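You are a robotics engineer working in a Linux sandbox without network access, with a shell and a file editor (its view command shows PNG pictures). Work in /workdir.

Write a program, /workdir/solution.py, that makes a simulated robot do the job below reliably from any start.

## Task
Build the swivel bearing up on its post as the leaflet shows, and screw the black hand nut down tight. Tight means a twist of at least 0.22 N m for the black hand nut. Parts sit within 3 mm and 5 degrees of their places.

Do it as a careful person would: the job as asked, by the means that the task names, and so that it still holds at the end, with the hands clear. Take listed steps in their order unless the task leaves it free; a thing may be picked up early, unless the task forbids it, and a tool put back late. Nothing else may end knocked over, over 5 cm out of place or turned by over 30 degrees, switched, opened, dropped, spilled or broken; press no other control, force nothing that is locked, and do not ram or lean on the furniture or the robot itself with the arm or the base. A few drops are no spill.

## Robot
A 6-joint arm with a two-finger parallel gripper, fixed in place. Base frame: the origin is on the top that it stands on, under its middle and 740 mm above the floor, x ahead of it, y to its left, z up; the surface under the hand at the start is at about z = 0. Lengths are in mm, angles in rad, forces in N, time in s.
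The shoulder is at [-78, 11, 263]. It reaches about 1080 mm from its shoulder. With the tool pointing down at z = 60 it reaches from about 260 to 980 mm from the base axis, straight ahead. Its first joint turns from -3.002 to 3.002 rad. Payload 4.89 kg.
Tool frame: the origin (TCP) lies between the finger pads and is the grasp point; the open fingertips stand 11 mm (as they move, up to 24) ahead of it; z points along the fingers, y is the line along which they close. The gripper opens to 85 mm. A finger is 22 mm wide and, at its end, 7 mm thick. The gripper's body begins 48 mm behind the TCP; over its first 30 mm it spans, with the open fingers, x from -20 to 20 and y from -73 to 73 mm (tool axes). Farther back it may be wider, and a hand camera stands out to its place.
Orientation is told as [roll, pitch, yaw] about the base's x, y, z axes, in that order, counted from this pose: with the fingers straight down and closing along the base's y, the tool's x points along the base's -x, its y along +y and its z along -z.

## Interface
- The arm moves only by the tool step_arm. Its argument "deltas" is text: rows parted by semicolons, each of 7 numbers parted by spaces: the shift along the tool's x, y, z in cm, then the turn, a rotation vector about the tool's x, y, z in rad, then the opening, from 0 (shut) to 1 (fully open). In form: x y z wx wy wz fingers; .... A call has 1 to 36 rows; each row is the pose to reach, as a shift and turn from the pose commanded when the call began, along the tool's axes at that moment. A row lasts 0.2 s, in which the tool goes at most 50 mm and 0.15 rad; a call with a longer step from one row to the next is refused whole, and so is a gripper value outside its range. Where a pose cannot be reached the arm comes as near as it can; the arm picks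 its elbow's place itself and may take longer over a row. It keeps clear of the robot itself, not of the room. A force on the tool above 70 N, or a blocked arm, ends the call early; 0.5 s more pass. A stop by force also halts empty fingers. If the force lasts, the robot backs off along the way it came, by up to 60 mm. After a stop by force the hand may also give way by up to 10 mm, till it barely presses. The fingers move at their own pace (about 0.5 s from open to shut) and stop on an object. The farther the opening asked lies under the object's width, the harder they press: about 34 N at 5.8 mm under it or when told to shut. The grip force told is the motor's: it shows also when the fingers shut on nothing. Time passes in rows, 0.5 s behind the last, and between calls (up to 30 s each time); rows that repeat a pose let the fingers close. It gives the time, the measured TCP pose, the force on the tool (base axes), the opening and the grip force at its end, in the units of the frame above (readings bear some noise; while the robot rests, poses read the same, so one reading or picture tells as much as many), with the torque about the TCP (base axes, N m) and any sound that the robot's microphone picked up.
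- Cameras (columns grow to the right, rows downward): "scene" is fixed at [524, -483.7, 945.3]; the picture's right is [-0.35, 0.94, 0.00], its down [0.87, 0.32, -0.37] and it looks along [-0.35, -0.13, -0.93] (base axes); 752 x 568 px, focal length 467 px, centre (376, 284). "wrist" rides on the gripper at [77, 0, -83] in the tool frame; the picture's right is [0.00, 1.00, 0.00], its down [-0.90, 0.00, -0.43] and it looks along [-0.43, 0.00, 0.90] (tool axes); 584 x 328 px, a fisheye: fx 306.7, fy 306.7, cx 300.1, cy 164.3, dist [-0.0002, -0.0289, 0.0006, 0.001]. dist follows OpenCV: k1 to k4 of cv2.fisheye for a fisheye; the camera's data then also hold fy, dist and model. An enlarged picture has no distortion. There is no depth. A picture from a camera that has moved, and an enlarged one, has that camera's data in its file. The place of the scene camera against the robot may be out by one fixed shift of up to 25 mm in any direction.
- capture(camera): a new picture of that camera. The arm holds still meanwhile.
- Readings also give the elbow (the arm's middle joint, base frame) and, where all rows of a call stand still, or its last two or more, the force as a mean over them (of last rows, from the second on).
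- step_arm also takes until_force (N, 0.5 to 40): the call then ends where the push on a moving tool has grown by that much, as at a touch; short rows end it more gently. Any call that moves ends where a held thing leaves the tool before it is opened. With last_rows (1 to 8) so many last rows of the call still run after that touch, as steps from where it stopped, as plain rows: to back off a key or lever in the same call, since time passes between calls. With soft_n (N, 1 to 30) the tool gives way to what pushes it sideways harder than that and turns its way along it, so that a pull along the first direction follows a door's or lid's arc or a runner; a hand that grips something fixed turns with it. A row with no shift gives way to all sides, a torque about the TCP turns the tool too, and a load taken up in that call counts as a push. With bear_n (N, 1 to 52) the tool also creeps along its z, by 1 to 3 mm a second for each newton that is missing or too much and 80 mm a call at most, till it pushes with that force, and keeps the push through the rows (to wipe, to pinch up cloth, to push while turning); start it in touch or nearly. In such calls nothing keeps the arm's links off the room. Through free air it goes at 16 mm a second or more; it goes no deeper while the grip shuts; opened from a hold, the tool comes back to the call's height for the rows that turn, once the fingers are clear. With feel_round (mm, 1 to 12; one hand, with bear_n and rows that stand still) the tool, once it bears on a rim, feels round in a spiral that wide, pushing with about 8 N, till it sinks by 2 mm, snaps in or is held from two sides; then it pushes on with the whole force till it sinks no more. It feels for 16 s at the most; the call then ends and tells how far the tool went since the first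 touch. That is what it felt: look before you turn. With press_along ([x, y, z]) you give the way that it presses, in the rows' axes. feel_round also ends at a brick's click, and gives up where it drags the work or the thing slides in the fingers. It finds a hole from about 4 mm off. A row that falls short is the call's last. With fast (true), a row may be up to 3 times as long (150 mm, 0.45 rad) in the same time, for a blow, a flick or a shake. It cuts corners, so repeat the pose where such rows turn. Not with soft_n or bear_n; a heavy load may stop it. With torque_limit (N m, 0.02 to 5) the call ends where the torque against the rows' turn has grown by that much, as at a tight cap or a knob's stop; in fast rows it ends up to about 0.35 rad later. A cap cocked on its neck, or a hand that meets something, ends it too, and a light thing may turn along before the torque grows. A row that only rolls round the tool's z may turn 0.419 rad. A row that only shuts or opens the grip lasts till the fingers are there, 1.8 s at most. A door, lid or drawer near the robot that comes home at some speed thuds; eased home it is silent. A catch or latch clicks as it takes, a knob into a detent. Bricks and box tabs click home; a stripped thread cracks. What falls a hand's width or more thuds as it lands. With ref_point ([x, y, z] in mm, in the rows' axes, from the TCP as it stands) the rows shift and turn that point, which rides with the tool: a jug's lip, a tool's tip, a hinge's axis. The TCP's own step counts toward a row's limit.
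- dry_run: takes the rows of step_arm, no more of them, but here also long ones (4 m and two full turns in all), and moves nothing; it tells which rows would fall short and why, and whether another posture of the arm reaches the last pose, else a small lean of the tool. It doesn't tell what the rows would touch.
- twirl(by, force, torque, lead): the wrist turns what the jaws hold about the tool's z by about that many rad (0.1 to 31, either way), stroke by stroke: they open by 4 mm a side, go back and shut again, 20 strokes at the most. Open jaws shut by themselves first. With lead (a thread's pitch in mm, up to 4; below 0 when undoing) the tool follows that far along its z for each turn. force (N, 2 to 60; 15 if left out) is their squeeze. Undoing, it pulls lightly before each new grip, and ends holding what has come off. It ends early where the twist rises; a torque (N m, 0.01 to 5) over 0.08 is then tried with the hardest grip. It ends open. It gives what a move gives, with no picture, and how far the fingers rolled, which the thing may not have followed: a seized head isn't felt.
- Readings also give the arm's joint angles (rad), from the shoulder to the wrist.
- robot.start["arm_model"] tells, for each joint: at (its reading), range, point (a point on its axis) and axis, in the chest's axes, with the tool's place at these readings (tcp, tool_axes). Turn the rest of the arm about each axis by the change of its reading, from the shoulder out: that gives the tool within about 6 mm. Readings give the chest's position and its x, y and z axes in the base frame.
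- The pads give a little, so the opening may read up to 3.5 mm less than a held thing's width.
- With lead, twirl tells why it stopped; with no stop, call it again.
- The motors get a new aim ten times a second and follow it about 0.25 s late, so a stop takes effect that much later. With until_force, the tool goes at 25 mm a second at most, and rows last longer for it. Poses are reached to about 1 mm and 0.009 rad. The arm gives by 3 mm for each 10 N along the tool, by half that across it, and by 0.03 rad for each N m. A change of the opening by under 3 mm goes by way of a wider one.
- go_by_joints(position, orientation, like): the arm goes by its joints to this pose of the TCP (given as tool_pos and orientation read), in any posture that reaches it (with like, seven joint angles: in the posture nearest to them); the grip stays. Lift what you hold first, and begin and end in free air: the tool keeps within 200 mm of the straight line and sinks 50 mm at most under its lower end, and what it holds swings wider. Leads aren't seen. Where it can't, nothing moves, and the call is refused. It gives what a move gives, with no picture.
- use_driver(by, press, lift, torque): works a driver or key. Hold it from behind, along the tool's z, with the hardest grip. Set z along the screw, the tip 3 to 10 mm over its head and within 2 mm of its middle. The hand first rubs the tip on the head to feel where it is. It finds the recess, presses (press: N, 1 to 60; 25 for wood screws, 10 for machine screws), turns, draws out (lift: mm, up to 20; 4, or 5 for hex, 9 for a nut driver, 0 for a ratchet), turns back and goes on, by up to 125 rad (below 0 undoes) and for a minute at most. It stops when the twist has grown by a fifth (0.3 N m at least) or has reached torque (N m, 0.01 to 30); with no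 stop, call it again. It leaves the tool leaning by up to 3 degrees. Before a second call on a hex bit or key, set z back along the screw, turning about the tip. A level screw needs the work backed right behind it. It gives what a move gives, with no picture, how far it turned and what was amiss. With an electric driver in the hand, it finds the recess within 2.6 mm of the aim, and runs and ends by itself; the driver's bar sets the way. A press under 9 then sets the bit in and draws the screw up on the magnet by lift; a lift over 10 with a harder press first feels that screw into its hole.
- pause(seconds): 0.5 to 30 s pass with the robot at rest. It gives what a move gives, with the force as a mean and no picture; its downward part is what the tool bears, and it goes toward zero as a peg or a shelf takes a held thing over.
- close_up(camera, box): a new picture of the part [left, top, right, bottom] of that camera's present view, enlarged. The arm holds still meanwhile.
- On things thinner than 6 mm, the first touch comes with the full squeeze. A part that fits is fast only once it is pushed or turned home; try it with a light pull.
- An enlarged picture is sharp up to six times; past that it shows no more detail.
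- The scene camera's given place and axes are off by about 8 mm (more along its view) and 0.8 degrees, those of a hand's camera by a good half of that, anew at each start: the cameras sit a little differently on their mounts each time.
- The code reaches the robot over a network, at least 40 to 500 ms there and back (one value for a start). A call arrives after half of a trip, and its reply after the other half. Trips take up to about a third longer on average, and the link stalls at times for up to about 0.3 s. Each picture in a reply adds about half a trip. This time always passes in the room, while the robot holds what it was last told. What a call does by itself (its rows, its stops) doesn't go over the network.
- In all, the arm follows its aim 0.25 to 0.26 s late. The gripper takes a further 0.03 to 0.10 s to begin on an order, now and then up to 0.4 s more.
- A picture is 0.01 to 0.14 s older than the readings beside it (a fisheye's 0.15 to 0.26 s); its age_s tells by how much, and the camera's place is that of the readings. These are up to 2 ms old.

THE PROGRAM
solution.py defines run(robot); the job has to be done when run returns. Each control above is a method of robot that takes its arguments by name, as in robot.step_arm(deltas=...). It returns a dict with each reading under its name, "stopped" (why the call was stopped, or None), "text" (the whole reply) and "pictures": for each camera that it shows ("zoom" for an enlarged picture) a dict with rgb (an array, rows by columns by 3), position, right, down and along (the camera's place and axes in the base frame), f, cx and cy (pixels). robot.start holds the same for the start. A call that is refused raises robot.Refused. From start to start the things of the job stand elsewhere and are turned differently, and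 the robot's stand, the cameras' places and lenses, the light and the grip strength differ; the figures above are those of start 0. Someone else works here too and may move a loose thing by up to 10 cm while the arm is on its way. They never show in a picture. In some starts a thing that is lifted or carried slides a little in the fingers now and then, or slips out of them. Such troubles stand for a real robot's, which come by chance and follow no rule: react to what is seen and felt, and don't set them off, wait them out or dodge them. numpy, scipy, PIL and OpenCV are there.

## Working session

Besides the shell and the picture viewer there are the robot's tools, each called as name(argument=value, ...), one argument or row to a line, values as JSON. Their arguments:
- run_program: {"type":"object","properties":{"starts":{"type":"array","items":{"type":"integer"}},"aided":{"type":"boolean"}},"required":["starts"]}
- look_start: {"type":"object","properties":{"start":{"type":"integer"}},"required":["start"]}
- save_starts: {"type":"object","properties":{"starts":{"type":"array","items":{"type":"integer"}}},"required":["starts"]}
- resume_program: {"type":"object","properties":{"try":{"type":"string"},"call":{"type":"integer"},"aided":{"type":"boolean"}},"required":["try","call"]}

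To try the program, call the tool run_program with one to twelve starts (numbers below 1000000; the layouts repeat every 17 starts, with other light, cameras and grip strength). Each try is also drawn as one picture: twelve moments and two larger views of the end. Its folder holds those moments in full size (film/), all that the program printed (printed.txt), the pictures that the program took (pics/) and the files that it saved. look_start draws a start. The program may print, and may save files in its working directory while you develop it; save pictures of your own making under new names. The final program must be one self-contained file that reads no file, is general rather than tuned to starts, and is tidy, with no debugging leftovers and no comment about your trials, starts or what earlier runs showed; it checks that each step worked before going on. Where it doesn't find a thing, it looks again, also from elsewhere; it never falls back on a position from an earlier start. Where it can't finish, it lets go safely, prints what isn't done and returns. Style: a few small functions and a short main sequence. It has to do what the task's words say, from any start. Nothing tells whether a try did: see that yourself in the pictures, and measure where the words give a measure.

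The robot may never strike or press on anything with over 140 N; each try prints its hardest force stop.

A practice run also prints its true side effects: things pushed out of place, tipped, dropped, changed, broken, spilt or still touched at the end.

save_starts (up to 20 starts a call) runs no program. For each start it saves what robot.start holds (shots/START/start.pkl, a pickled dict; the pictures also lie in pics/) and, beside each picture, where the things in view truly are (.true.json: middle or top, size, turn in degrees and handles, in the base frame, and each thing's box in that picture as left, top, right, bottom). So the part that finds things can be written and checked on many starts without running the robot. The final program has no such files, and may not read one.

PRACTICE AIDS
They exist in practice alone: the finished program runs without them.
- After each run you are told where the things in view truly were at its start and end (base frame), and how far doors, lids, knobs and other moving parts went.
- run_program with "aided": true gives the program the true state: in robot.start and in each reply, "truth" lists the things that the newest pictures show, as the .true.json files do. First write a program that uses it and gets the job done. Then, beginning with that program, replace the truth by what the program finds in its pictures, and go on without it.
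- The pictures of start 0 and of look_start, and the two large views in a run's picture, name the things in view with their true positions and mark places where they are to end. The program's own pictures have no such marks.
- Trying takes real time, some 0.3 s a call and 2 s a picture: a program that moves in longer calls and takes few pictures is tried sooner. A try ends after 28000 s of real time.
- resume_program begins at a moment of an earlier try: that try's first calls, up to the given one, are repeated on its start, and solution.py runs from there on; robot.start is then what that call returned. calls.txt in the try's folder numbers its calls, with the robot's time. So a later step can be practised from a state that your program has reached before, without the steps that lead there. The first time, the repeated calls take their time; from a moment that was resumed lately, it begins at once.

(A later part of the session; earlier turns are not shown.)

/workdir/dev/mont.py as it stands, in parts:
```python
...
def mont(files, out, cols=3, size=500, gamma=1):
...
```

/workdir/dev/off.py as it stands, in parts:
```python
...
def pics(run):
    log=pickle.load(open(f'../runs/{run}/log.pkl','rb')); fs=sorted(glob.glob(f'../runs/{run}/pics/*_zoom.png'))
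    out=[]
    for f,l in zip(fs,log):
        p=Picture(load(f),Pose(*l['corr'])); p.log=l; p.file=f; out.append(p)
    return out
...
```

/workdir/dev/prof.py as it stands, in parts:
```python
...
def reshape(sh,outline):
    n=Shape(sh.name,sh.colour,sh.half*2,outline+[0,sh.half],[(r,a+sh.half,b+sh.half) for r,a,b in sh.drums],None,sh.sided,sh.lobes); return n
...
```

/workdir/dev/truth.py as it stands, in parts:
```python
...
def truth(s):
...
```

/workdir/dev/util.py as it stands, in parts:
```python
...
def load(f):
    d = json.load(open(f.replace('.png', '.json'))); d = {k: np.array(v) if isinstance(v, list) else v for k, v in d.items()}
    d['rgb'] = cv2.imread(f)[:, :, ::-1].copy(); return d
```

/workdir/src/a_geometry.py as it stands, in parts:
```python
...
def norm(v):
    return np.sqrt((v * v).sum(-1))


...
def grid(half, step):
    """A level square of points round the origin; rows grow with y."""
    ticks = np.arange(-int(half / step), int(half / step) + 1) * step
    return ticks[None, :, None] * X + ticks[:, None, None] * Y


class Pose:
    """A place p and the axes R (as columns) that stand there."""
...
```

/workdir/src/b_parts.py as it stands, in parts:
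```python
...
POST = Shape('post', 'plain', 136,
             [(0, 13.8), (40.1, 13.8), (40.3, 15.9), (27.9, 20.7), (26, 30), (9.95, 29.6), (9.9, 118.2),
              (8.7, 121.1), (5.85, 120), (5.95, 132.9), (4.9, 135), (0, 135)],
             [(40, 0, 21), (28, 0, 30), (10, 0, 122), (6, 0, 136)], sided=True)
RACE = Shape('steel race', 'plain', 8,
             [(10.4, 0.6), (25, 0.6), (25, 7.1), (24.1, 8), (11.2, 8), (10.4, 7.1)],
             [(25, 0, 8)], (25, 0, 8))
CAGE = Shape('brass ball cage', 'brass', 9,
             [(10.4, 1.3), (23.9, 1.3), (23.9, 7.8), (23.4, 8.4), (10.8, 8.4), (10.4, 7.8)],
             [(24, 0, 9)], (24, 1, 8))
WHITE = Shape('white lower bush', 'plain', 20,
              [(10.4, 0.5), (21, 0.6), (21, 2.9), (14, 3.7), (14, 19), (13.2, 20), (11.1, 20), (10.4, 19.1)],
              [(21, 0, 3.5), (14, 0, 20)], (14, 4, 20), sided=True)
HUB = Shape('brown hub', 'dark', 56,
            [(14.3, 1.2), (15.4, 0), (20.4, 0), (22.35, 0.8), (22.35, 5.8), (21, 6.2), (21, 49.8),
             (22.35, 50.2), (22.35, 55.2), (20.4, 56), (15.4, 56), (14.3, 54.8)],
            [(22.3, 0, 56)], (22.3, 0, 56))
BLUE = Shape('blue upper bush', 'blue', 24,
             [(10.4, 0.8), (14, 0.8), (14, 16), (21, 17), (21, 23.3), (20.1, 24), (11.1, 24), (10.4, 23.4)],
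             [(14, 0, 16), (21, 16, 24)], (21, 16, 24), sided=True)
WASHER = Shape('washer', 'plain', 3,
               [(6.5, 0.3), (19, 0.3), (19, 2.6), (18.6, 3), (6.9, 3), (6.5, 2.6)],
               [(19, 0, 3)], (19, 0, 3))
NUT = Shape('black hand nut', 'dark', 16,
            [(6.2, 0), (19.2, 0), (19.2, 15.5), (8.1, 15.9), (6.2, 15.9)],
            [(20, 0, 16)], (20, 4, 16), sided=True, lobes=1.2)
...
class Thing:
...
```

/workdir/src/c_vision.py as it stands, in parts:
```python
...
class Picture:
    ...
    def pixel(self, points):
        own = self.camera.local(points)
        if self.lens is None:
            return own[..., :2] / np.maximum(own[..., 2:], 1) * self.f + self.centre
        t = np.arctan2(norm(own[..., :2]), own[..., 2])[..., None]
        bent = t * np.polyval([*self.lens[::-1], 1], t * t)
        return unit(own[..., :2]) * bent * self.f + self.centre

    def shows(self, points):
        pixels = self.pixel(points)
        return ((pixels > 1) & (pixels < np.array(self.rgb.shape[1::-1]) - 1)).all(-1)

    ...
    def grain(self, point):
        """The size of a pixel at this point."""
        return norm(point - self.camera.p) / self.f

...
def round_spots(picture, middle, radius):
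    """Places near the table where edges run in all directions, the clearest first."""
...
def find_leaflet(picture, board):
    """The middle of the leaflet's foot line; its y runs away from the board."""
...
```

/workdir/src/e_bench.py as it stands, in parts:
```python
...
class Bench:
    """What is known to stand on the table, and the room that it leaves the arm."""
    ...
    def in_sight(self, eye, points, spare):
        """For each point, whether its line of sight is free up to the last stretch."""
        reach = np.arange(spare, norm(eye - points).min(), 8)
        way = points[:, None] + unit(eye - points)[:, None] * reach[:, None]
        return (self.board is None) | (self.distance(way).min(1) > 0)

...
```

```bash
cd /workdir; cat src/c_vision.py
```

```text
# ------------------------------------------------------------------ vision

class Picture:
    def __init__(self, data, correction=Pose()):
        self.given = Pose(data['position'], np.column_stack([data[k] for k in ('right', 'down', 'along')]))
        self.camera = self.given @ correction
        self.f, self.centre, self.lens = data['f'], [data['cx'], data['cy']], data.get('dist')
        self.rgb = np.float32(data['rgb'])
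        self.soft = cv2.GaussianBlur(255 * (self.rgb / 255) ** 0.7, (0, 0), 1.0)

    def pixel(self, points):
        own = self.camera.local(points)
        if self.lens is None:
            return own[..., :2] / np.maximum(own[..., 2:], 1) * self.f + self.centre
        t = np.arctan2(norm(own[..., :2]), own[..., 2])[..., None]
        bent = t * np.polyval([*self.lens[::-1], 1], t * t)
        return unit(own[..., :2]) * bent * self.f + self.centre

    def shows(self, points):
        pixels = self.pixel(points)
        return ((pixels > 1) & (pixels < np.array(self.rgb.shape[1::-1]) - 1)).all(-1)

    def sample(self, image, points):
        pixels = np.float32(np.clip(self.pixel(points) - 0.5, -9, 9999))
        return cv2.remap(image, pixels, None, cv2.INTER_LINEAR, borderMode=cv2.BORDER_REPLICATE)

    def grain(self, point):
        """The size of a pixel at this point."""
        return norm(point - self.camera.p) / self.f

    def edge_field(self, points, step):
        """Edge directions on a grid of points, as doubled angles of length 0 to 1."""
        blur = max(0.3, 0.4 * step / self.grain(points.mean((0, 1))))
        patch = self.sample(cv2.GaussianBlur(self.soft, (0, 0), blur), points)
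        gx, gy = cv2.Sobel(patch, -1, 1, 0) / 8, cv2.Sobel(patch, -1, 0, 1) / 8
        field = np.dstack([(gx * gx - gy * gy).sum(2), 2 * (gx * gy).sum(2)])
        return np.float32(field / (norm(field)[..., None] + 60) * self.shows(points)[..., None])


def best_shift(field, pattern):
    """How well a pattern matches at best, and its shift (x, y) from the middle in cells."""
    scores = cv2.matchTemplate(np.float32(field), np.float32(pattern), cv2.TM_CCORR)
    _, best, _, place = cv2.minMaxLoc(scores)
    return best, np.array([*place, 0]) - (len(scores) - 1) / 2 * (X + Y)


def search(picture, shape, middle, axes, reach):
    """The best of these sets of axes, shifted across the view by up to reach."""
    eye, step = picture.camera.p, 1.0
    sight = Pose(middle, toward(unit(eye - middle)))
    field = picture.edge_field(sight(grid(1.15 * shape.size + reach, step)), step)
    half, found = int(1.15 * shape.size / step), []
    for R in axes:
        points, normals, _ = shape.seen_from(eye, Pose(middle, R))
        own, normals = sight.local(points), normals @ sight.R
        cells = own[:, :2] / (1 - own[:, 2:] / norm(eye - middle)) / step
        columns, rows = np.clip(np.round(cells).astype(int) + half, 0, 2 * half).T
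        double = 2 * np.arctan2(normals[:, 1], normals[:, 0])
        pattern = np.zeros((2 * half + 1, 2 * half + 1, 2))
        pattern[rows, columns] = np.column_stack([np.cos(double), np.sin(double)])
        score, shift = best_shift(field, pattern / norm(pattern).sum())
        found.append(Thing(shape, Pose(sight(shift * step), R), score))
    return max(found, key=lambda thing: thing.score)


def edge_offsets(picture, points, normals, reach):
    """How far along its normal each point's nearest edge lies, and its weight (0 to 1)."""
    step = max(0.7 * picture.grain(points[0]), 0.12)
    ticks = np.arange(-int(reach / step) - 3, int(reach / step) + 4) * step
    values = picture.sample(picture.soft, points[:, None] + normals[:, None] * ticks[:, None])
    slope = norm(values[:, 2:] - values[:, :-2])
    inner, ticks = slope[:, 1:-1], ticks[2:-2]
    peak = (inner >= slope[:, 2:]) & (inner > slope[:, :-2]) & (inner > 2.5)
    each = np.arange(len(points))
    k = (peak * np.sqrt(inner) * np.exp(-1.5 * (ticks / reach) ** 2)).argmax(1)
    before, top, after = slope[each, k], slope[each, k + 1], slope[each, k + 2]
    offset = ticks[k] + step * 0.5 * (before - after) / np.minimum(before - 2 * top + after, -1e-6)
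    offset = np.where(peak[each, k], offset, 0)
    weight = peak[each, k] * np.minimum(top / 10, 1) / (1 + (offset / (0.4 * reach)) ** 2)
    return offset, weight * picture.shows(points)


FREE = (0.1, 0.1, 0.1, 100, 100, 100)
UPRIGHT = (0.1, 0.1, 1e5, 1e8, 1e8, 100)


def refine(pictures, thing, stiffness=FREE, keep=None, calibrate=False):
    """Fits a thing's pose to the pictures' edges; with calibrate, the camera's mount too.

    stiffness holds back shifts and turns about the thing's own axes; keep picks the edge points.
    """
    pose = thing.pose
    brake = np.diag([*stiffness, *([0.1] * 3 + [1e4] * 3 if calibrate else [1e14] * 6)])
    for reach in (3, 2.5, 2, 1.5, 1.5, 1, 1, 0.8, 0.8):
        normal, pull = brake.copy(), np.zeros(12)
        for picture in pictures:
            camera = picture.camera
            points, normals, _ = thing.shape.seen_from(camera.p, pose)
            offset, weight = edge_offsets(picture, points, normals, reach)
            weight = weight * keep(points) if keep else weight
            slopes = np.hstack([normals @ pose.R, np.cross(points - pose.p, normals) @ pose.R,
                                -normals @ camera.R, -np.cross(points - camera.p, normals) @ camera.R])
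            normal += slopes.T @ (slopes * weight[:, None])
            pull += slopes.T @ (weight * offset)
        change = np.linalg.solve(normal, pull)
        pose = pose @ Pose(change[:3], turn(change[3:6]))
        for picture in pictures if calibrate else []:
            picture.camera = picture.camera @ Pose(change[6:9], turn(change[9:]))
    return Thing(thing.shape, pose, np.mean([rate(p, thing.shape, pose, keep) for p in pictures]))


def rate(picture, shape, pose, keep=None):
    """How well a part at this pose explains the picture (0 to 1); 0 if its colour is wrong."""
    points, normals, faces = shape.seen_from(picture.camera.p, pose)
    weight = edge_offsets(picture, points, normals, 1.2)[1]
    colours = colour_shares(picture, faces)
    return np.average(weight, weights=keep(points) + 1e-9 if keep else None) * (colours[shape.colour] > 0.35)


def colour_shares(picture, points):
    """Which share of these points has each of the parts' colours."""
    r, g, b = picture.sample(picture.rgb, points.reshape(-1, 1, 3))[:, 0].T + 3
    blue, brass = b > 1.7 * r, (r > 1.9 * b) & (g > 1.4 * b)
    dark = (r + g + b < 0.7 * np.percentile(picture.rgb[::8, ::8].sum(2), 70)) & ~blue & ~brass
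    shares = dict(blue=blue, brass=brass, dark=dark, plain=~blue & ~brass)
    return {colour: share.mean() for colour, share in shares.items()}


def leanings(shape, axis=Z, most=np.pi):
    """Sets of axes that the part may have, leaning from this axis by at most so much."""
    most = min(most, np.pi if shape.sided else 1.7 if shape is HUB else 0.7)
    axes = [toward(axis) @ toward(turn(Z * t) @ turn(Y * lean) @ Z)
            for lean in np.arange(0, most + 0.01, np.pi / 14)
            for t in circle(int(28 * np.sin(lean)) + 1)]
    return [R @ turn(Z * spin) for R in axes for spin in ((0, 0.26, 0.52) if shape.lobes else (0,))]


def locate(picture, shape, middle, axes, reach, **options):
    return refine([picture], search(picture, shape, middle, axes, reach), **options)


def round_spots(picture, middle, radius):
    """Places near the table where edges run in all directions, the clearest first."""
    points = grid(1.3 * radius, 1.5) + middle
    field = picture.edge_field(points, 1.5)
    disc = np.float32(norm(grid(28, 1.5)) < 28)
    disc /= disc.sum()
    strength = cv2.filter2D(norm(field), -1, disc) - norm(cv2.filter2D(field, -1, disc))
    strength = cv2.GaussianBlur(strength, (0, 0), 4)
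    peak = (strength == cv2.dilate(strength, np.ones((17, 17)))) & (strength > 0.03)
    return points[peak][np.argsort(-strength[peak])]


def identify(picture, spot, shapes):
    """The part of these shapes that fits best at a spot, or None."""
    colours = colour_shares(picture, grid(20, 2) + spot)
    sight = (picture.camera.p - spot) / (picture.camera.p - spot)[2]
    found = [locate(picture, shape, spot + sight * (min(shape.half, 22) + 7 - spot[2]), leanings(shape), 14)
             for shape in shapes if colours[shape.colour] > 0.2]
    found = [t for t in found if t.score > 0.4 and -15 < t.shape.foot(t.pose) < 45]
    return max(found, key=lambda thing: thing.score, default=None)


def find_pattern(picture, feature, pattern, around, reach, yaws, step):
    """Where a level pattern, up to 700 across, best matches a feature of the colours."""
    points = grid(350 + reach, step) + around
    field = feature(*(picture.sample(picture.rgb, points) + 3).transpose(2, 0, 1)) * picture.shows(points)
    found = []
    for R in [turn(Z * yaw) for yaw in yaws]:
        cells = pattern(*(grid(350, step) @ R)[..., :2].transpose(2, 0, 1))
        score, shift = best_shift(field, cells / np.abs(cells).sum())
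        found.append((score, Pose(around + shift * step, R)))
    return max(found, key=lambda match: match[0])


def find_board(picture, around, reach, yaws, step):
    """The green board; its y runs from the post's side to the leaflet's."""
    def green(r, g, b):
        return np.clip((np.log(g * g / (r * b)) - 0.17) / 0.06, -1, 1) * (b < 1.1 * g) - (b >= 1.1 * g)

    def board(x, y):
        edge = np.maximum(abs(x) - 296, abs(y) - 121)
        plate = (abs(x) < 65) & (abs(y + 35) < 55)
        return np.clip(-edge / step, -1, 1) * (edge < 25) - 2.0 * plate
    return find_pattern(picture, green, board, around * (X + Y) + MAT * Z, reach, yaws, step)


def find_leaflet(picture, board):
    """The middle of the leaflet's foot line; its y runs away from the board."""
    def cream(r, g, b):
        return np.log(r) + 2 * np.log(r / b)

    def paper(r, g, b):
        return np.clip(cream(r, g, b) - table, 0, 0.3)

    def foot(x, y):
        sheet = (abs(x) < 210) & (y > 0) & (y < 15)
        beside = (abs(x) < 260) & (y > -21) & (y < 15) & ~sheet
        return sheet / sheet.sum() - beside / beside.sum()
    behind = picture.sample(picture.rgb, board(np.linspace([[-300, 142, -MAT]], [[300, 142, -MAT]], 40)))
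    table = np.median(cream(*(behind + 3).T))
    yaws = np.arctan2(board.R[1, 0], board.R[0, 0]) + np.arange(-0.15, 0.15, 0.015)
    found = [find_pattern(picture, paper, foot, board([x, 185, -MAT]), 50, yaws, 3) for x in (-180, -90, 0, 90, 180)]
    return max(found, key=lambda match: match[0])[1]
```

```bash
cd /workdir; cat src/d_arm.py src/e_bench.py
```

```text
# ----------------------------------------------------------------- the arm

DOWN = np.diag([-1.0, 1.0, -1.0])
SHOULDER = np.array([60.0, 0.0, 263.0])
LOWEST = np.array([-2.9, -1.6, 0.15, -1.1, 0.45, -3.0])
HIGHEST = np.array([2.9, 1.9, 2.82, 4.7, 2.7, 3.0])
SIGHT = unit(np.array([-0.28, 0.0, 0.96]))  # a line of sight clear of the fingers, in the tool's axes


def skeleton(q):
    """The elbow, the three wrist joints and the tool's pose at these joint angles."""
    out, side = turn(Z * q[0]).T[:2]
    elbow = SHOULDER + 7 * side + 425 * (np.sin(q[1]) * out + np.cos(q[1]) * Z)
    first = elbow + 392 * (np.sin(q[1] + q[2]) * out + np.cos(q[1] + q[2]) * Z)
    pitch = q[1] + q[2] - q[3]
    link = np.cos(pitch) * out - np.sin(pitch) * Z
    second = first + 127 * side
    third = second + 100 * link
    z = np.cos(q[4]) * side - np.sin(q[4]) * np.cross(link, side)
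    x = -np.cos(q[5]) * link - np.sin(q[5]) * np.cross(z, link)
    return elbow, first, second, third, Pose(third + 242 * z, np.column_stack([x, np.cross(z, x), z]))


def joints_for(pose):
    """The joint angles for a tool pose in the working posture, or None if it is out of reach."""
    z, x = pose.axis, pose.R[:, 0]
    third = pose.p - 242 * z - SHOULDER
    if norm(third[:2]) < 170:
        return None
    swing = np.arctan2(third[1], third[0]) - np.arcsin(134 / norm(third[:2]))
    out, side = turn(Z * swing).T[:2]
    pitch = np.arctan2(-z @ out, -z[2])
    link = np.cos(pitch) * out - np.sin(pitch) * Z
    first = third - 100 * link
    cos = ((first @ out) ** 2 + first[2] ** 2 - 425 ** 2 - 392 ** 2) / (2 * 425 * 392)
    bend = np.arccos(np.clip(cos, -1, 1))
    lift = np.arctan2(first @ out, first[2]) - np.arctan2(392 * np.sin(bend), 425 + 392 * cos)
    q = np.array([swing, lift, bend, lift + bend - pitch, angle(z, side),
                  np.arctan2(-x @ np.cross(z, link), -x @ link)])
    return q if (q > LOWEST).all() and (q < HIGHEST).all() else None


def joint_way(start, end):
    """Tool poses along which all joints turn evenly, without the first one."""
    poses = [skeleton(q)[-1] for q in np.linspace(start, end, 13)]
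    most = max(max(norm(a.p - b.p) / 42, angle(a.R, b.R) / 0.13) for a, b in zip(poses, poses[1:]))
    return [skeleton(q)[-1] for q in np.linspace(start, end, int(12 * most) + 2)[1:]]


def fingertip(width):
    """How far the fingertips stand ahead of the TCP at this opening."""
    return 11 + 0.92 * (np.sqrt(57.15 ** 2 - (width / 2 - 4.6) ** 2) - 42.8)


@lru_cache(maxsize=None)
def hand_balls(width):
    """Balls (x, y, z, radius) that cover the hand and its camera, in the tool's frame."""
    pad, tip = width / 2, fingertip(width)
    finger = [(pad, 0), (pad + 7, 0), (pad, 8), (pad, 18), (pad, 28), (pad, 37),
              (pad + 14, 7), (pad + 15, 20), (pad + 17, 33)]
    links = [(pad + 12, tip - 46), (pad + 22, tip - 56), (pad / 2 + 41, -62), (pad / 2 + 40, -84)]
    balls = [(x, s * y, tip - back, 0) for y, back in finger for x in (-11, 0, 11) for s in (-1, 1)]
    balls += [(x, s * y, z, 12) for y, z in links for x in (-9, 9) for s in (-1, 1)]
    balls += [(x, y, z, 13) for x in (-9, 0, 9) for y in (-36, -18, 0, 18, 36) for z in (-58, -76, -94)]
    balls += [(32 * np.cos(t), 32 * np.sin(t), -108, 9) for t in circle(10)]
    balls += [(-47, y, z, 15) for y in (-8, 8) for z in (-92, -110)]
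    balls += [(0, 0, -135, 42), (0, 0, -165, 42), (0, 0, -200, 45), (84, 0, -100, 26), (55, 0, -120, 18)]
    return np.array(balls)


class Arm:
    def __init__(self, robot):
        self.robot, self.opening, self.correction = robot, 85.0, Pose()
        self.note(robot.start)
        self.wrist = Picture(robot.start['pictures']['wrist'])
        self.mount = self.pose.inverse() @ self.wrist.given

    def note(self, reading):
        """Takes over a reply's readings; returns why the call stopped, if it did."""
        self.pose = Pose(reading['tool_pos'], Rotation.from_euler('xyz', reading['orientation']).as_matrix() @ DOWN)
        self.joints = np.delete(reading['joint angles'], 2)
        self.width, self.force = reading['width'], np.array(reading['ft_force'])
        if reading['stopped']: say('  stop', reading['stopped'][:70], self.pose.p, self.force, self.width)  # dbg
        return reading['stopped']

    def rows(self, poses):
        rows, twist = [], np.zeros(3)
        for step in [self.pose.inverse() @ pose for pose in poses]:
            short = Rotation.from_matrix(step.R).as_rotvec()
            twist = min(short, short - 2 * np.pi * unit(short), key=lambda v: norm(v - twist))
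            rows.append([*step.p / 10, *twist, self.opening / 85])
        return ';'.join(' '.join('%.5f' % value for value in row) for row in rows)

    def follow(self, poses, **options):
        for first in range(0, len(poses), 36):
            stopped = self.note(self.robot.step_arm(deltas=self.rows(poses[first:first + 36]), **options))
            if stopped:
                return stopped

    def move(self, goal):
        return self.follow(line(self.pose, goal) + [goal] * 2)

    def creep(self, goal, force):
        """Moves slowly, and stops at a touch."""
        return self.follow(line(self.pose, goal, 4) + [goal], until_force=force)

    def set_fingers(self, opening):
        self.opening = opening
        self.follow([self.pose] * 4)

    def can_follow(self, poses):
        """Whether the robot itself finds this way in reach and clear of its own body."""
        poses = poses[::-1][::len(poses) // 36 + 1][::-1]
        try:
            text = self.robot.dry_run(deltas=self.rows(poses))['text']
            if 'fall short' in text: say('  dry', poses[-1].p, text[:200])  # dbg
            return 'fall short' not in text
        except self.robot.Refused as e:
            say('  dry refused', e)  # dbg
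            return False

    def travel_cost(self, pose):
        q = joints_for(pose)
        return np.inf if q is None else np.abs(q - self.joints) @ [1, 1, 1, 0.5, 0.5, 0.5]

    def capture(self):
        return Picture(self.robot.capture(camera='wrist')['pictures']['wrist'], self.correction)

    def zoom(self, point, radius):
        self.wrist.camera = self.pose @ self.mount @ self.correction
        half = np.clip(radius / self.wrist.grain(point), 45, 150)
        middle = np.clip(self.wrist.pixel(point), half, np.array(self.wrist.rgb.shape[1::-1]) - half)
        box = [int(v) for v in (*(middle - half), *(middle + half))]
        return Picture(self.robot.close_up(camera='wrist', box=box)['pictures']['zoom'], self.correction)

    def unfold(self):
        """Lifts the hand over everything on the bench, in the working posture."""
        q, wanted = self.joints, joints_for(self.pose)
        if wanted is not None and np.abs(q - wanted).max() < 0.2:
            self.move(self.pose + Z * max(0, 380 - self.pose.p[2]))
            return
        for swing in (q[0], 0.45):
            self.follow(joint_way(self.joints, [swing, -1.1, 0.95, -0.15, np.pi / 2, q[5]]))
        home = [0.45, -0.45, 1.9, 1.45, np.pi / 2, 0]
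        goal = skeleton(home)[-1]
        self.note(self.robot.go_by_joints(
            position=goal.p.tolist(), orientation=Rotation.from_matrix(goal.R @ DOWN).as_euler('xyz').tolist(),
            like=np.insert(home, 2, 0).tolist()))


# --------------------------------------------------------------- the bench

class Bench:
    """What is known to stand on the table, and the room that it leaves the arm."""

    def __init__(self):
        self.board = self.leaflet = self.post = None
        self.loose, self.built = [], []

    def distance(self, points):
        """The distance of each point from the nearest thing."""
        gaps = [box_distance(points, (17, -40, 87), (138, 175, 14)),  # the robot's stand
                drum_distance(points - (60, 0, 0), 80, 0, 335),
                drum_distance(points - (-80, -170, 0), 30, 0, 2000)]
        if self.board is None:
            return np.min(gaps + [points[..., 2] - 290], 0)
        own = self.board.local(points) + MAT * Z
        gaps += [own[..., 2], 580 + own[..., 0], 380 - own[..., 1],  # table and walls
                 box_distance(own, 0, (301, 126, MAT)),
                 box_distance(own, (0, -35, 0), (67, 57, MAT + 18)),  # the post's plate and bolts
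                 drum_distance(own - (-220, 50, 0), 13, 0, STAND_TOP)]  # the washer's stand
        x, y, z = np.moveaxis(self.leaflet.local(points), -1, 0)
        gaps.append(np.max([0.5 * z - 0.866 * y - 5, abs(x) - 222, z - 270, y - 200], 0))
        gaps += [thing.distance(points) for thing in [self.post] + self.built]
        gaps += [thing.distance(points) - 3 for thing in self.loose]
        return np.min(gaps, 0)

    def room(self, pose, width, load=None):
        """The gaps left round the fingers and round the rest of the arm at this tool pose."""
        q = joints_for(pose)
        if q is None:
            return np.array([-99.0, -99.0])
        elbow, first, second, third, _ = skeleton(q)
        links = np.vstack([np.linspace(elbow, first, 8), np.linspace(first, second, 3), third])
        balls = hand_balls(round(width, 1))
        if load:
            balls = np.vstack([balls, [*load.pose.p, load.shape.size]])
        radii = np.r_[balls[:, 3], [45] * len(links)]
        gaps = self.distance(np.vstack([pose(balls[:, :3]), links])) - radii
        return np.array([gaps[radii == 0].min(), gaps[radii > 0].min()])

    def in_sight(self, eye, points, spare):
        """For each point, whether its line of sight is free up to the last stretch."""
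        reach = np.arange(spare, norm(eye - points).min(), 8)
        way = points[:, None] + unit(eye - points)[:, None] * reach[:, None]
        return (self.board is None) | (self.distance(way).min(1) > 0)

    def route(self, start, goal, width, load=None):
        """A free way for the tool: up, across by the joints and down. None if there is none."""
        ends = [self.room(pose, width, load).min() for pose in (start, goal)]
        for outward, height in product((0, 120), (0, 130, 220, 300, 380)):
            up, over = (pose + Z * max(0, height - pose.p[2]) + outward * unit((pose.p - SHOULDER) * (X + Y))
                        for pose in (start, goal))
            first, last = joints_for(up), joints_for(over)
            if first is None or last is None:
                continue
            legs = [(line(start, up), min(ends[0] - 1, 15)), (joint_way(first, last), min(*ends, 25) - 1),
                    (line(over, goal), min(ends[1] - 1, 15))]
            if all(self.room(pose, width, load).min() >= least for leg, least in legs for pose in leg):
                return [pose for leg, _ in legs for pose in leg]

    def remember(self, thing):
        """Lists a loose part in place of worse sightings of it."""
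        same = [t for t in self.loose if norm(t.pose.p - thing.pose.p) < 28]
        if all(t.score < thing.score for t in same):
            self.loose = [t for t in self.loose if t not in same] + [thing]

    def missing(self):
        """The shapes that are neither built in nor found yet."""
        known = [thing.shape for thing in self.built + self.loose]
        wanted = [shape for shape, _ in STACK]
        return [shape for shape in dict.fromkeys(wanted) if known.count(shape) < wanted.count(shape)]
```

```bash
cd /workdir; cat src/f_look.py src/g_main.py src/z_debug.py; cat dev/off.py dev/truth.py dev/mont.py dev/util.py; cat src/ed.py 2>/dev/null || cat ed.py
```

```text
# ----------------------------------------------------------------- looking

def go_to_first(arm, bench, options, load=None):
    """Goes to the first tool pose that can be reached, and returns its option, or None.

    Each option is a list of poses: the one to go to, then those that must be possible from there.
    """
    refused = []
    for poses in options:
        if any(angle(poses[0].R, R) < 0.2 for R in refused):
            continue
        way = bench.route(arm.pose, poses[0], arm.width if load else max(arm.width, arm.opening), load)
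        if way and arm.can_follow(way + poses[1:]):
            if not arm.follow(way + [poses[0]] * 3) and norm(arm.pose.p - poses[0].p) < 10:
                return poses
            if load:
                return None
        refused.append(poses[0].R)
        if len(refused) > 40:
            break


def aim(arm, bench, point, radius, distance, slant, unlike=(), aside=0.0, across=0 * X):
    """Points the camera at the place round a point: at about this slant, unlike earlier pictures.

    With aside, the place comes to lie that far to one side of the picture;
    with across, the picture's long side keeps near that direction.
    """
    sight = toward(unit(SIGHT + aside * Y))
    wanted = point + np.array([0 * X] + [turn(Z * t) @ X * radius * k for t in circle(6) for k in (0.3, 0.7)])
    views = []
    for lean in sorted({0.0, 0.25, 0.5, 0.75, 1.0, slant}):
        for bearing in circle(12 if lean else 1):
            ray = turn(Z * bearing) @ turn(Y * lean) @ Z
            eye = point + ray * distance
            cost = 4 * abs(lean - slant) - 12 * bench.in_sight(eye, wanted, min(radius, 90)).mean()
            cost += sum(4 * np.exp(-3 * angle(ray, unit(old.camera.p - point))) for old in unlike)
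            for roll in circle(12):
                R = toward(ray) @ turn(Z * roll) @ DOWN @ sight.T
                pose = Pose(eye - R @ arm.mount.p, R)
                alike = sum(np.exp(-angle(R @ arm.mount.R, old.camera.R)) for old in unlike)
                awkward = angle(pose.axis, -Z) + 2 * abs(R[:, 0] @ across) + 0.4 * arm.travel_cost(pose)
                views.append((cost + 4 * alike + awkward, pose))
    views = [pose for cost, pose in sorted(views, key=lambda view: view[0]) if np.isfinite(cost)]
    return go_to_first(arm, bench, ([pose] for pose in views if bench.room(pose, arm.opening).min() > 20))


def overview(arm, bench):
    """A picture of the whole board from above, and the board's pose in it."""
    scene = Picture(arm.robot.start['pictures']['scene'])
    score, board = find_board(scene, 400 * X, 700, circle(60), 10)
    say('scene board', score, board.p)  # dbg
    places = [board.p] * (score > 0.1) + [turn(Z * bearing) @ X * 420 for bearing in (-0.4, -1.1, 0.4, 1.1)]
    for _ in range(6):
        place = places.pop(0) if places else 400 * X
        if aim(arm, bench, place, 300, 720, 0, across=board.R[:, 0]):
            picture = arm.capture()
            score, board = find_board(picture, place, 500, circle(90), 8)
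            say('wrist board', score, board.p)  # dbg
            if score > 0.5 and picture.shows(board([[-280, 0, 0], [280, 0, 0], [0, 200, 0]])).all():
                return picture, board
            places = [board.p] * (score > 0.2) + places
    raise Stuck('the board was not found')


def measure_post(arm, bench):
    """Measures the post from several sides, and with it how the camera sits on the hand."""
    pictures, slopes, misses = [], [], []
    middle = bench.post.pose.p
    for distance, aside in [(330, 0), (240, 0.6), (240, -0.6), (220, 0), (280, 0.5), (280, -0.5), (260, 0), (300, 0)]:
        if len(pictures) < 5 and aim(arm, bench, middle, 90, distance, 0.6, pictures, aside):
            picture = arm.zoom(middle, 90)
            seen = locate(picture, POST, middle, [np.eye(3)], 30)
            say('post', seen.score, seen.pose.p, seen.pose.axis)  # dbg
            if seen.score > 0.3:
                pictures.append(picture)
                R, ray = picture.camera.R, seen.pose.p - picture.camera.p
                slopes += [np.r_[n[:2], -n @ R, -np.cross(ray, n) @ R] for n in np.eye(3)]
                misses += list(seen.pose.p - middle)
    if len(pictures) < 3:
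        raise Stuck('the post was not found')
    slopes = np.array(slopes)
    change = np.linalg.solve(slopes.T @ slopes + np.diag([0.01] * 5 + [1e4] * 3), slopes.T @ misses)
    for picture in pictures:
        picture.camera = picture.camera @ Pose(change[2:5], turn(change[5:]))
    bench.post = refine(pictures, Thing(POST, Pose(middle + [*change[:2], 0])), UPRIGHT, calibrate=True)
    arm.correction = pictures[0].given.inverse() @ pictures[0].camera
    say('POST', bench.post.score, bench.post.pose.p, arm.correction.p, np.degrees(Rotation.from_matrix(arm.correction.R).as_rotvec()))  # dbg


def map_bench(arm, bench):
    """Finds the board, the leaflet and the post."""
    picture, board = overview(arm, bench)
    yaw = np.arctan2(board.R[1, 0], board.R[0, 0])

    def fit_board():
        picture.camera = picture.given @ arm.correction
        bench.board = find_board(picture, board.p, 24, yaw + np.arange(-0.08, 0.08, 0.004), 2)[1]
        bench.leaflet = find_leaflet(picture, bench.board)
    fit_board()
    bench.post = Thing(POST, Pose(bench.board([0, -35, POST.half])))
    measure_post(arm, bench)
    fit_board()
    say('board', bench.board.p, np.degrees(np.arctan2(bench.board.R[1, 0], bench.board.R[0, 0])), 'leaflet', bench.leaflet([0, 96, 0]), np.degrees(np.arctan2(bench.leaflet.R[1, 0], bench.leaflet.R[0, 0])))  # dbg
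    bench.board += bench.post.pose.p - bench.board([0, -35, POST.half])


def scan(arm, bench, place, radius, slant=0.0, unlike=()):
    """Looks for the missing parts round a place on the table; returns the picture, if any."""
    place = place * (X + Y) + 15 * Z
    if not aim(arm, bench, place, radius, 2.6 * radius, slant, unlike):
        return None
    picture = arm.zoom(place, radius)
    for spot in round_spots(picture, place, radius):
        taken = any(norm((t.pose.p - spot)[:2]) < 25 for t in bench.loose + [bench.post])
        if not taken and bench.distance(spot + 40 * unit(picture.camera.p - spot)) > 0:
            thing = identify(picture, spot, bench.missing())
            if thing:
                say(' saw', thing.shape.name, thing.score, thing.pose.p, thing.pose.axis)  # dbg
                bench.remember(thing)
    return picture


def run(robot):
    arm, bench = Arm(robot), Bench()
    arm.unfold()
    map_bench(arm, bench)
    for x, y in [(250, -160), (0, -170), (-280, -160), (-280, 70), (0, 60), (270, 60)]:
        place = bench.board([x, y, 4])
        if aim(arm, bench, place, 190, 500, 0.5): arm.zoom(place, 190)
    pickle.dump(dict(board=(bench.board.p, bench.board.R), leaflet=(bench.leaflet.p, bench.leaflet.R), post=bench.post.pose.p), open('bench.pkl', 'wb'))


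import pickle, time
LOG = []
def say(*a):
    print(' '.join('%.2f' % x if isinstance(x, (float, np.floating)) else '[' + ' '.join('%.2f' % v if np.abs(x).max() <= 1.01 else '%.1f' % v for v in x) + ']' if isinstance(x, np.ndarray) else str(x) for x in a))
_run = run
_zoom = Arm.zoom
def _logged(self, point, radius):
    p = _zoom(self, point, radius); LOG.append(dict(point=point, radius=radius, tool=(self.pose.p, self.pose.R), corr=(self.correction.p, self.correction.R), width=self.width)); return p
Arm.zoom = _logged
def run(robot):
    try: _run(robot)
    finally:
        pickle.dump(LOG, open('log.pkl', 'wb')); print('cpu %.0f' % time.process_time())
import sys; sys.path.insert(0,'/workdir')
from solution import *
import solution as S
from truth import truth
from util import load
from mont import mont
import glob, time
def pics(run):
    log=pickle.load(open(f'../runs/{run}/log.pkl','rb')); fs=sorted(glob.glob(f'../runs/{run}/pics/*_zoom.png'))
    out=[]
    for f,l in zip(fs,log):
        p=Picture(load(f),Pose(*l['corr'])); p.log=l; p.file=f; out.append(p)
    return out
def draw(p,things,k=2,crop=True,pad=20):
    im=(255*(p.rgb[:,:,::-1]/255)**.7).astype('u1'); im=cv2.resize(im,None,fx=k,fy=k,interpolation=2); U=[]
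    for t in things:
        uv=p.pixel(t.shape.seen_from(p.camera.p,t.pose)[0])*k; U.append(uv)
        for u,v in uv: cv2.circle(im,(int(u),int(v)),1,(0,0,255),-1)
    if not crop: return im
    uv=np.vstack(U); lo=np.clip(uv.min(0)-pad,0,len(im)-50).astype(int); n=int((uv.max(0)-lo).max()+pad)
    return im[lo[1]:lo[1]+n,lo[0]:lo[0]+n]
def deg(R): return np.degrees(Rotation.from_matrix(R).as_rotvec())
import json, glob, numpy as np
def truth(s):
    T={}
    for k in range(s%17,70,17):
        for f in glob.glob(f'/workdir/shots/{k}/pics/*.true.json'):
            for t in json.load(open(f))['things']:
                key=t['name']
                if 'race' in key:
                    if key in T and np.linalg.norm(np.subtract(T[key]['centre'],t['centre']))>20: key+='2'
                if key not in T or k==s: T[key]=t
    return T
import cv2, numpy as np, sys, glob
def mont(files, out, cols=3, size=500, gamma=1):
    ims=[]
    for f in files:
        im=cv2.imread(f) if isinstance(f,str) else f; k=size/max(im.shape[:2]); im=cv2.resize(im,None,fx=k,fy=k,interpolation=cv2.INTER_AREA if k<1 else cv2.INTER_CUBIC)
        if gamma!=1: im=(255*(im/255.)**gamma).astype('u1')
        if isinstance(f,str): cv2.putText(im,f.split('/')[-1][:3],(4,16),0,.5,(0,0,255),1)
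        ims.append(im)
    h=max(i.shape[0] for i in ims)
    ims=[np.pad(i,((0,h-i.shape[0]),(0,size-i.shape[1]),(0,0))) for i in ims]
    while len(ims)%cols: ims.append(np.zeros_like(ims[0]))
    cv2.imwrite(out,np.vstack([np.hstack(ims[i:i+cols]) for i in range(0,len(ims),cols)]))
if __name__=='__main__':
    mont(sys.argv[4:],sys.argv[1],int(sys.argv[2]),int(sys.argv[3]))
import json, glob, cv2, numpy as np
def load(f):
    d = json.load(open(f.replace('.png', '.json'))); d = {k: np.array(v) if isinstance(v, list) else v for k, v in d.items()}
    d['rgb'] = cv2.imread(f)[:, :, ::-1].copy(); return d
def sub(f,a,b):
    f='/workdir/src/'+f; s=open(f).read(); assert s.count(a)==1,(f,a,s.count(a)); open(f,'w').write(s.replace(a,b))
def between(f,a,b,new):
    f='/workdir/src/'+f; s=open(f).read(); i=s.index(a); j=s.index(b,i) if b else len(s); open(f,'w').write(s[:i]+new+s[j:])
```

```bash
cd /workdir; cat src/build.sh; ls runs/014_start1 runs/014_start1/pics; cd dev; python3 -c "
from truth import truth
import json
T=truth(1)
for k,v in T.items(): print(k, v)
"; cat t.py; cat t2.py
```

```text
#!/bin/bash
cd /workdir/src
if [ "$1" = final ]; then cat [a-y]_*.py | grep -v '# dbg$' > ../solution.py; else cat [a-z]_*.py > ../solution.py; fi
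python -m py_compile ../solution.py && wc -l ../solution.py
runs/014_start1:
bench.pkl
calls.txt
film
film.png
log.pkl
pics
printed.txt
solution.py

runs/014_start1/pics:
000_scene.json
000_scene.png
000_wrist.json
000_wrist.png
005_wrist.json
005_wrist.png
009_zoom.json
009_zoom.png
013_zoom.json
013_zoom.png
017_zoom.json
017_zoom.png
021_zoom.json
021_zoom.png
025_zoom.json
025_zoom.png
028_zoom.json
028_zoom.png
032_zoom.json
032_zoom.png
036_zoom.json
036_zoom.png
039_zoom.json
039_zoom.png
043_zoom.json
043_zoom.png
steel bearing race {'name': 'steel bearing race', 'centre': [779.0, -195.0, 12.0], 'size': [50.0, 50.0, 8.0], 'yaw': 68.0, 'tilt': 20, 'foot_top_z': [-3.0, 27.0], 'box': [258, 246, 286, 258]}
brass ball cage {'name': 'brass ball cage', 'centre': [362.0, -385.0, 16.0], 'size': [48.0, 48.0, 9.0], 'yaw': -4.0, 'tilt': 0, 'foot_top_z': [11.0, 20.0], 'box': [461, 344, 493, 367]}
steel bearing race2 {'name': 'steel bearing race', 'centre': [443.0, -380.0, 15.0], 'size': [50.0, 50.0, 8.0], 'yaw': -119.0, 'tilt': 0, 'foot_top_z': [11.0, 19.0], 'box': [433, 315, 464, 338]}
white lower bush {'name': 'white lower bush', 'centre': [334.0, -316.0, 21.0], 'size': [42.0, 42.0, 20.0], 'yaw': -115.0, 'tilt': 0, 'foot_top_z': [11.0, 31.0], 'box': [431, 365, 460, 391]}
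brown swivel hub {'name': 'brown swivel hub', 'centre': [584.0, -205.0, 39.0], 'size': [44.0, 44.0, 56.0], 'yaw': 19.0, 'tilt': 0, 'foot_top_z': [11.0, 67.0], 'box': [298, 273, 328, 316]}
blue upper bush {'name': 'blue upper bush', 'centre': [620.0, -349.0, 23.0], 'size': [42.0, 42.0, 24.0], 'yaw': -142.0, 'tilt': 0, 'foot_top_z': [11.0, 35.0], 'box': [372, 259, 396, 281]}
wide top washer {'name': 'wide top washer', 'centre': [690.0, -345.0, 22.0], 'size': [38.0, 38.0, 3.0], 'yaw': 0.0, 'tilt': 0, 'foot_top_z': [20.0, 23.0], 'box': [356, 246, 376, 259]}
black hand nut {'name': 'black hand nut', 'centre': [256.0, -406.0, 19.0], 'size': [40.0, 40.0, 16.0], 'yaw': -120.0, 'tilt': 0, 'foot_top_z': [11.0, 27.0], 'box': [513, 379, 533, 407]}
swivel post {'name': 'swivel post', 'centre': [470.0, -260.0, 79.0], 'size': [130.0, 110.0, 136.0], 'yaw': -180.0, 'tilt': 0, 'foot_top_z': [11.0, 147.0], 'box': [325, 265, 423, 372]}
swivel job board {'name': 'swivel job board', 'centre': [470.0, -295.0, 13.0], 'size': [600.0, 250.0, 25.0], 'yaw': -180.0, 'tilt': 0, 'foot_top_z': [0.0, 25.0], 'box': [261, 230, 530, 476]}
swivel leaflet {'name': 'swivel leaflet', 'centre': [552.0, -550.0, 133.0], 'size': [420.0, 193.0, 265.0], 'yaw': -180.0, 'tilt': 0, 'foot_top_z': [0.0, 265.0], 'box': [402, 114, 624, 358]}
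from off import *
for s in list(range(17)):
    if s==3: continue
    run=f'014_start{s}' if s<10 else f'015_start{s}'
    l=pickle.load(open(f'../runs/{run}/log.pkl','rb')); p=Picture(load(sorted(glob.glob(f'../runs/{run}/pics/*wrist.png'))[1]),Pose(*l[-1]['corr']))
    b=pickle.load(open(f'../runs/{run}/bench.pkl','rb')); B=Pose(*b['board']); L=find_leaflet(p,B); T=truth(s).get('swivel leaflet',dict(centre={5:[445,-524,0],12:[556,-515,0],13:[492,-477,0]}.get(s),yaw=-179))
    say(s,(L([0,96,0])-T['centre'])[:2],deg(L.R)[2],T['yaw'])
from base0 import *
np.set_printoptions(precision=2,suppress=True,linewidth=200)
for s in [85, 102, 119, 136, 153, 170, 187, 204, 221, 238, 255, 272]:
    st=pickle.load(open(f'../shots/{s}/start.pkl','rb')); print(s,st['tool_pos'],np.delete(st['joint angles'],2))
q=np.array([1.49,-1.66,1.5,-.16,1.571,1.49])
for w in [[q[0], -1.1, .95, -.15, 1.571, q[5]], [.45, -1.1, .95, -.15, 1.571, q[5]],[.45, -.45, 1.9, 1.45, 1.571, 0]]: print(forward(np.array(w))[0])
```

View /workdir/start0/pics/000_scene.png

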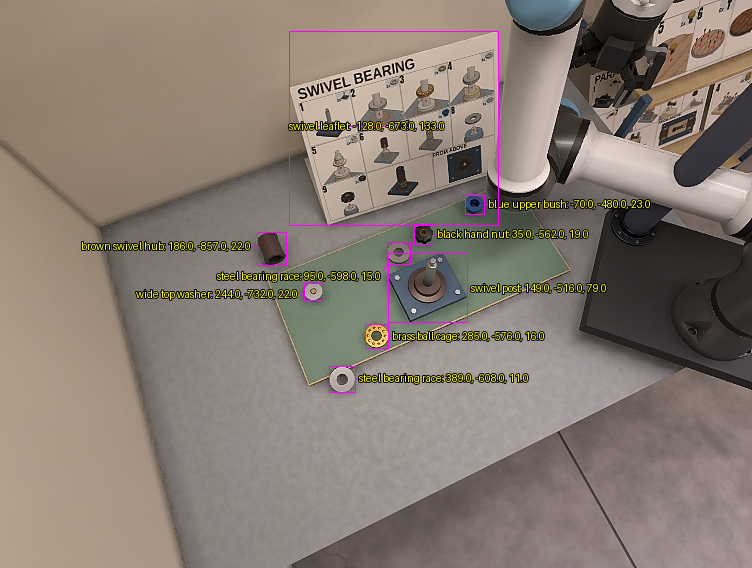

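```bash
cd /workdir/src && ./build.sh; cd ../dev; python3 -c "
from off import *
P=pics('014_start1')[-6:]
print([p.rgb.shape for p in P],[p.f for p in P])
mont([p.file for p in P],'/workdir/pics/m.png',3,600)
"
```

```text
789 ../solution.py
[(584, 584, 3), (584, 584, 3), (584, 584, 3), (584, 584, 3), (584, 584, 3), (584, 584, 3)] [659.5, 656.2, 659.5, 656.2, 656.5, 656.5]
```

View /workdir/pics/m.png

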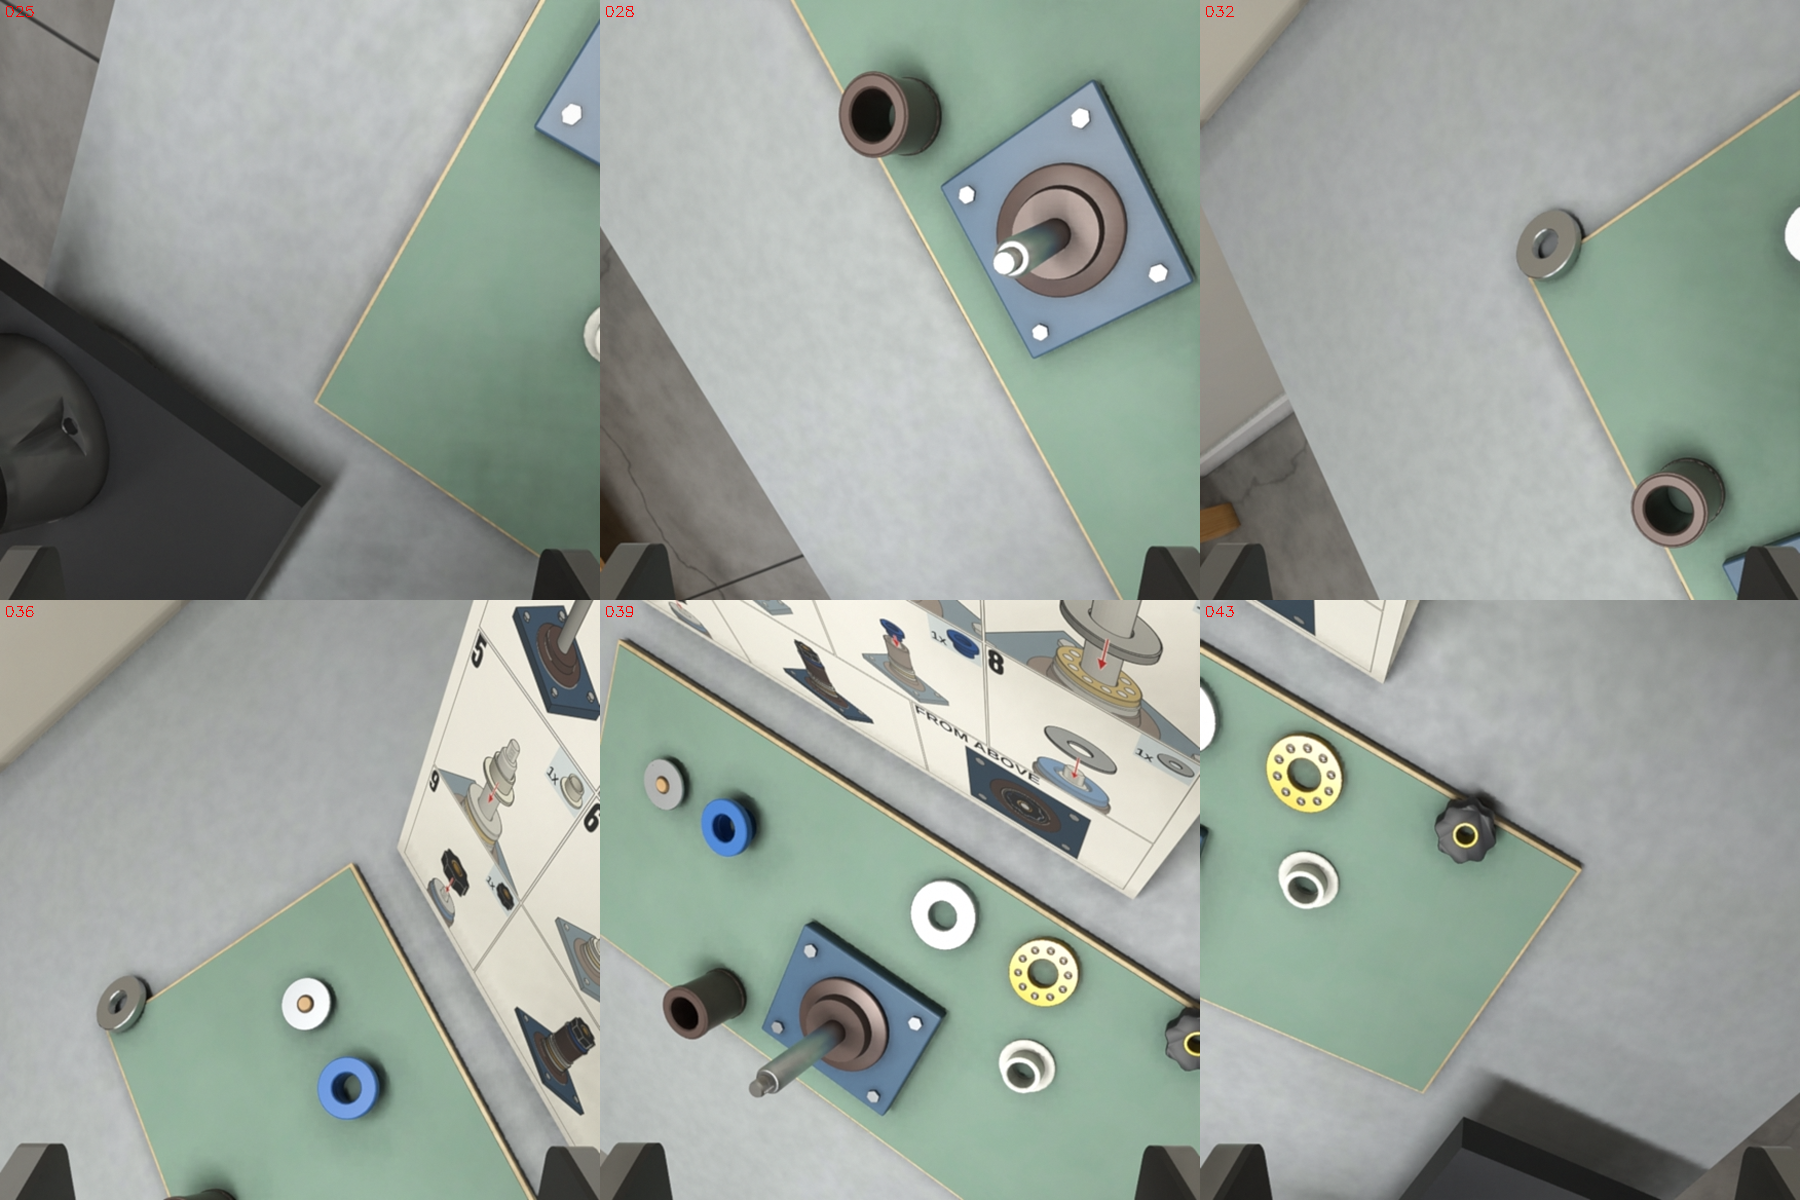

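```bash
cd /workdir/dev; cat > rec.py <<'EOF'
from off import *
NAMES={'steel bearing race':RACE,'brass ball cage':CAGE,'white lower bush':WHITE,'brown swivel hub':HUB,'blue upper bush':BLUE,'wide top washer':WASHER,'black hand nut':NUT}
SH=[RACE,CAGE,WHITE,HUB,BLUE,WASHER,NUT]; AB=dict(zip(SH,'RCWHBwN'))
def data(s):
    run=f'014_start{s}' if s<10 else f'015_start{s}'
    b=pickle.load(open(f'../runs/{run}/bench.pkl','rb')); B=Bench(); B.board=Pose(*b['board']); B.post=Thing(POST,Pose(b['post']))
    P=pics(run)
    w=Picture(load(sorted(glob.glob(f'../runs/{run}/pics/*wrist.png'))[1]),Pose(*P[-1].log['corr']))
    B.leaflet=find_leaflet(w,B.board)
    P=[p for p in P if p.log['radius']==190]
    T=[(NAMES[t['name']],np.array(t['centre']),t['tilt']) for t in truth(s).values() if t['name'] in NAMES]
    return B,P,T
STARTS=[s for s in range(17) if s!=3]
EOF
cat > t.py <<'EOF'
from rec import *
t0=time.time()
for s in STARTS:
    B,P,T=data(s); seen=[0]*len(T); vis=[0]*len(T); false=0
    for p in P:
        sp=round_spots(p,p.log['point'],190)
        ok=B.in_sight(p.camera.p,sp,25)
        sp=sp[ok]
        used=set()
        for i,(sh,c,tl) in enumerate(T):
            v=p.shows(c+grid(25,25).reshape(-1,3)).all() and B.in_sight(p.camera.p,c[None],25)[0]
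            vis[i]+=v
            d=norm(p.pixel(sp)-p.pixel(c))*p.grain(c)
            if len(d) and d.min()<25: used.add(d.argmin())
            if v:
                if d.min()<16: seen[i]+=1
                else: print('   miss',s,p.file[-12:],AB[sh],d.min().round())
        false+=len(sp)-len(used)
    print(s,len(P),' '.join(f'{AB[t[0]]}{a}/{b}' for t,a,b in zip(T,seen,vis)),'false',false)
print(time.time()-t0)
EOF
python3 t.py
```

```text
   miss 0 031_zoom.png R 16.0
   miss 0 031_zoom.png w 147.0
   miss 0 039_zoom.png H 22.0
0 6 R1/1 C3/3 R1/2 H0/1 B2/2 w2/3 N1/1 W2/2 false 42
   miss 1 039_zoom.png H 22.0
1 6 R2/2 C2/2 R1/1 W2/2 H2/3 B2/2 w2/2 N1/1 false 43
   miss 2 028_zoom.png H 18.0
2 6 R1/1 C1/1 R1/1 W2/2 H1/2 B1/1 w1/1 N2/2 false 63
   miss 4 028_zoom.png R 17.0
   miss 4 035_zoom.png R 24.0
   miss 4 035_zoom.png H 21.0
4 6 R2/4 C1/1 R2/2 W3/3 H0/1 B1/1 w2/2 N2/2 false 37
   miss 5 039_zoom.png H 18.0
5 6 R2/2 C3/3 R3/3 W2/2 H1/2 B1/1 w2/2 N1/1 false 45
   miss 6 032_zoom.png H 19.0
   miss 6 036_zoom.png H 19.0
6 6 R1/1 C2/2 R2/2 W3/3 H0/2 B2/2 w2/2 N2/2 false 45
   miss 7 039_zoom.png B 22.0
7 6 R1/1 C2/2 R2/2 W2/2 H2/2 B1/2 w1/1 N1/1 false 42
8 6 R1/1 C3/3 R2/2 W2/2 H1/1 B1/1 w2/2 N1/1 false 45
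   miss 9 039_zoom.png R 93.0
9 6 R2/3 C1/1 R3/3 W2/2 H1/1 B2/2 w2/2 N1/1 false 38
   miss 10 044_zoom.png C 137.0
10 6 R2/2 C2/3 R1/1 W1/1 H2/2 B2/2 w1/1 N2/2 false 52
11 6 R2/2 C1/1 R2/2 W1/1 H2/2 B3/3 w2/2 N2/2 false 36
12 6 R2/2 C1/1 R3/3 W1/1 H2/2 B1/1 w2/2 N2/2 false 35
   miss 13 037_zoom.png R 19.0
13 6 R0/1 C2/2 R2/2 W2/2 H1/1 B1/1 w1/1 N1/1 false 43
   miss 14 043_zoom.png R 21.0
   miss 14 047_zoom.png H 20.0
14 6 R2/3 C2/2 R3/3 W3/3 H1/2 B2/2 w2/2 N1/1 false 35
   miss 15 036_zoom.png H 20.0
15 6 R2/2 C2/2 R2/2 W2/2 H1/2 B1/1 w2/2 N2/2 false 51
   miss 16 032_zoom.png W 84.0
   miss 16 039_zoom.png H 22.0
16 6 R4/4 C1/1 R1/1 W1/2 H0/1 B2/2 w2/2 N2/2 false 41
42.49927473068237
```

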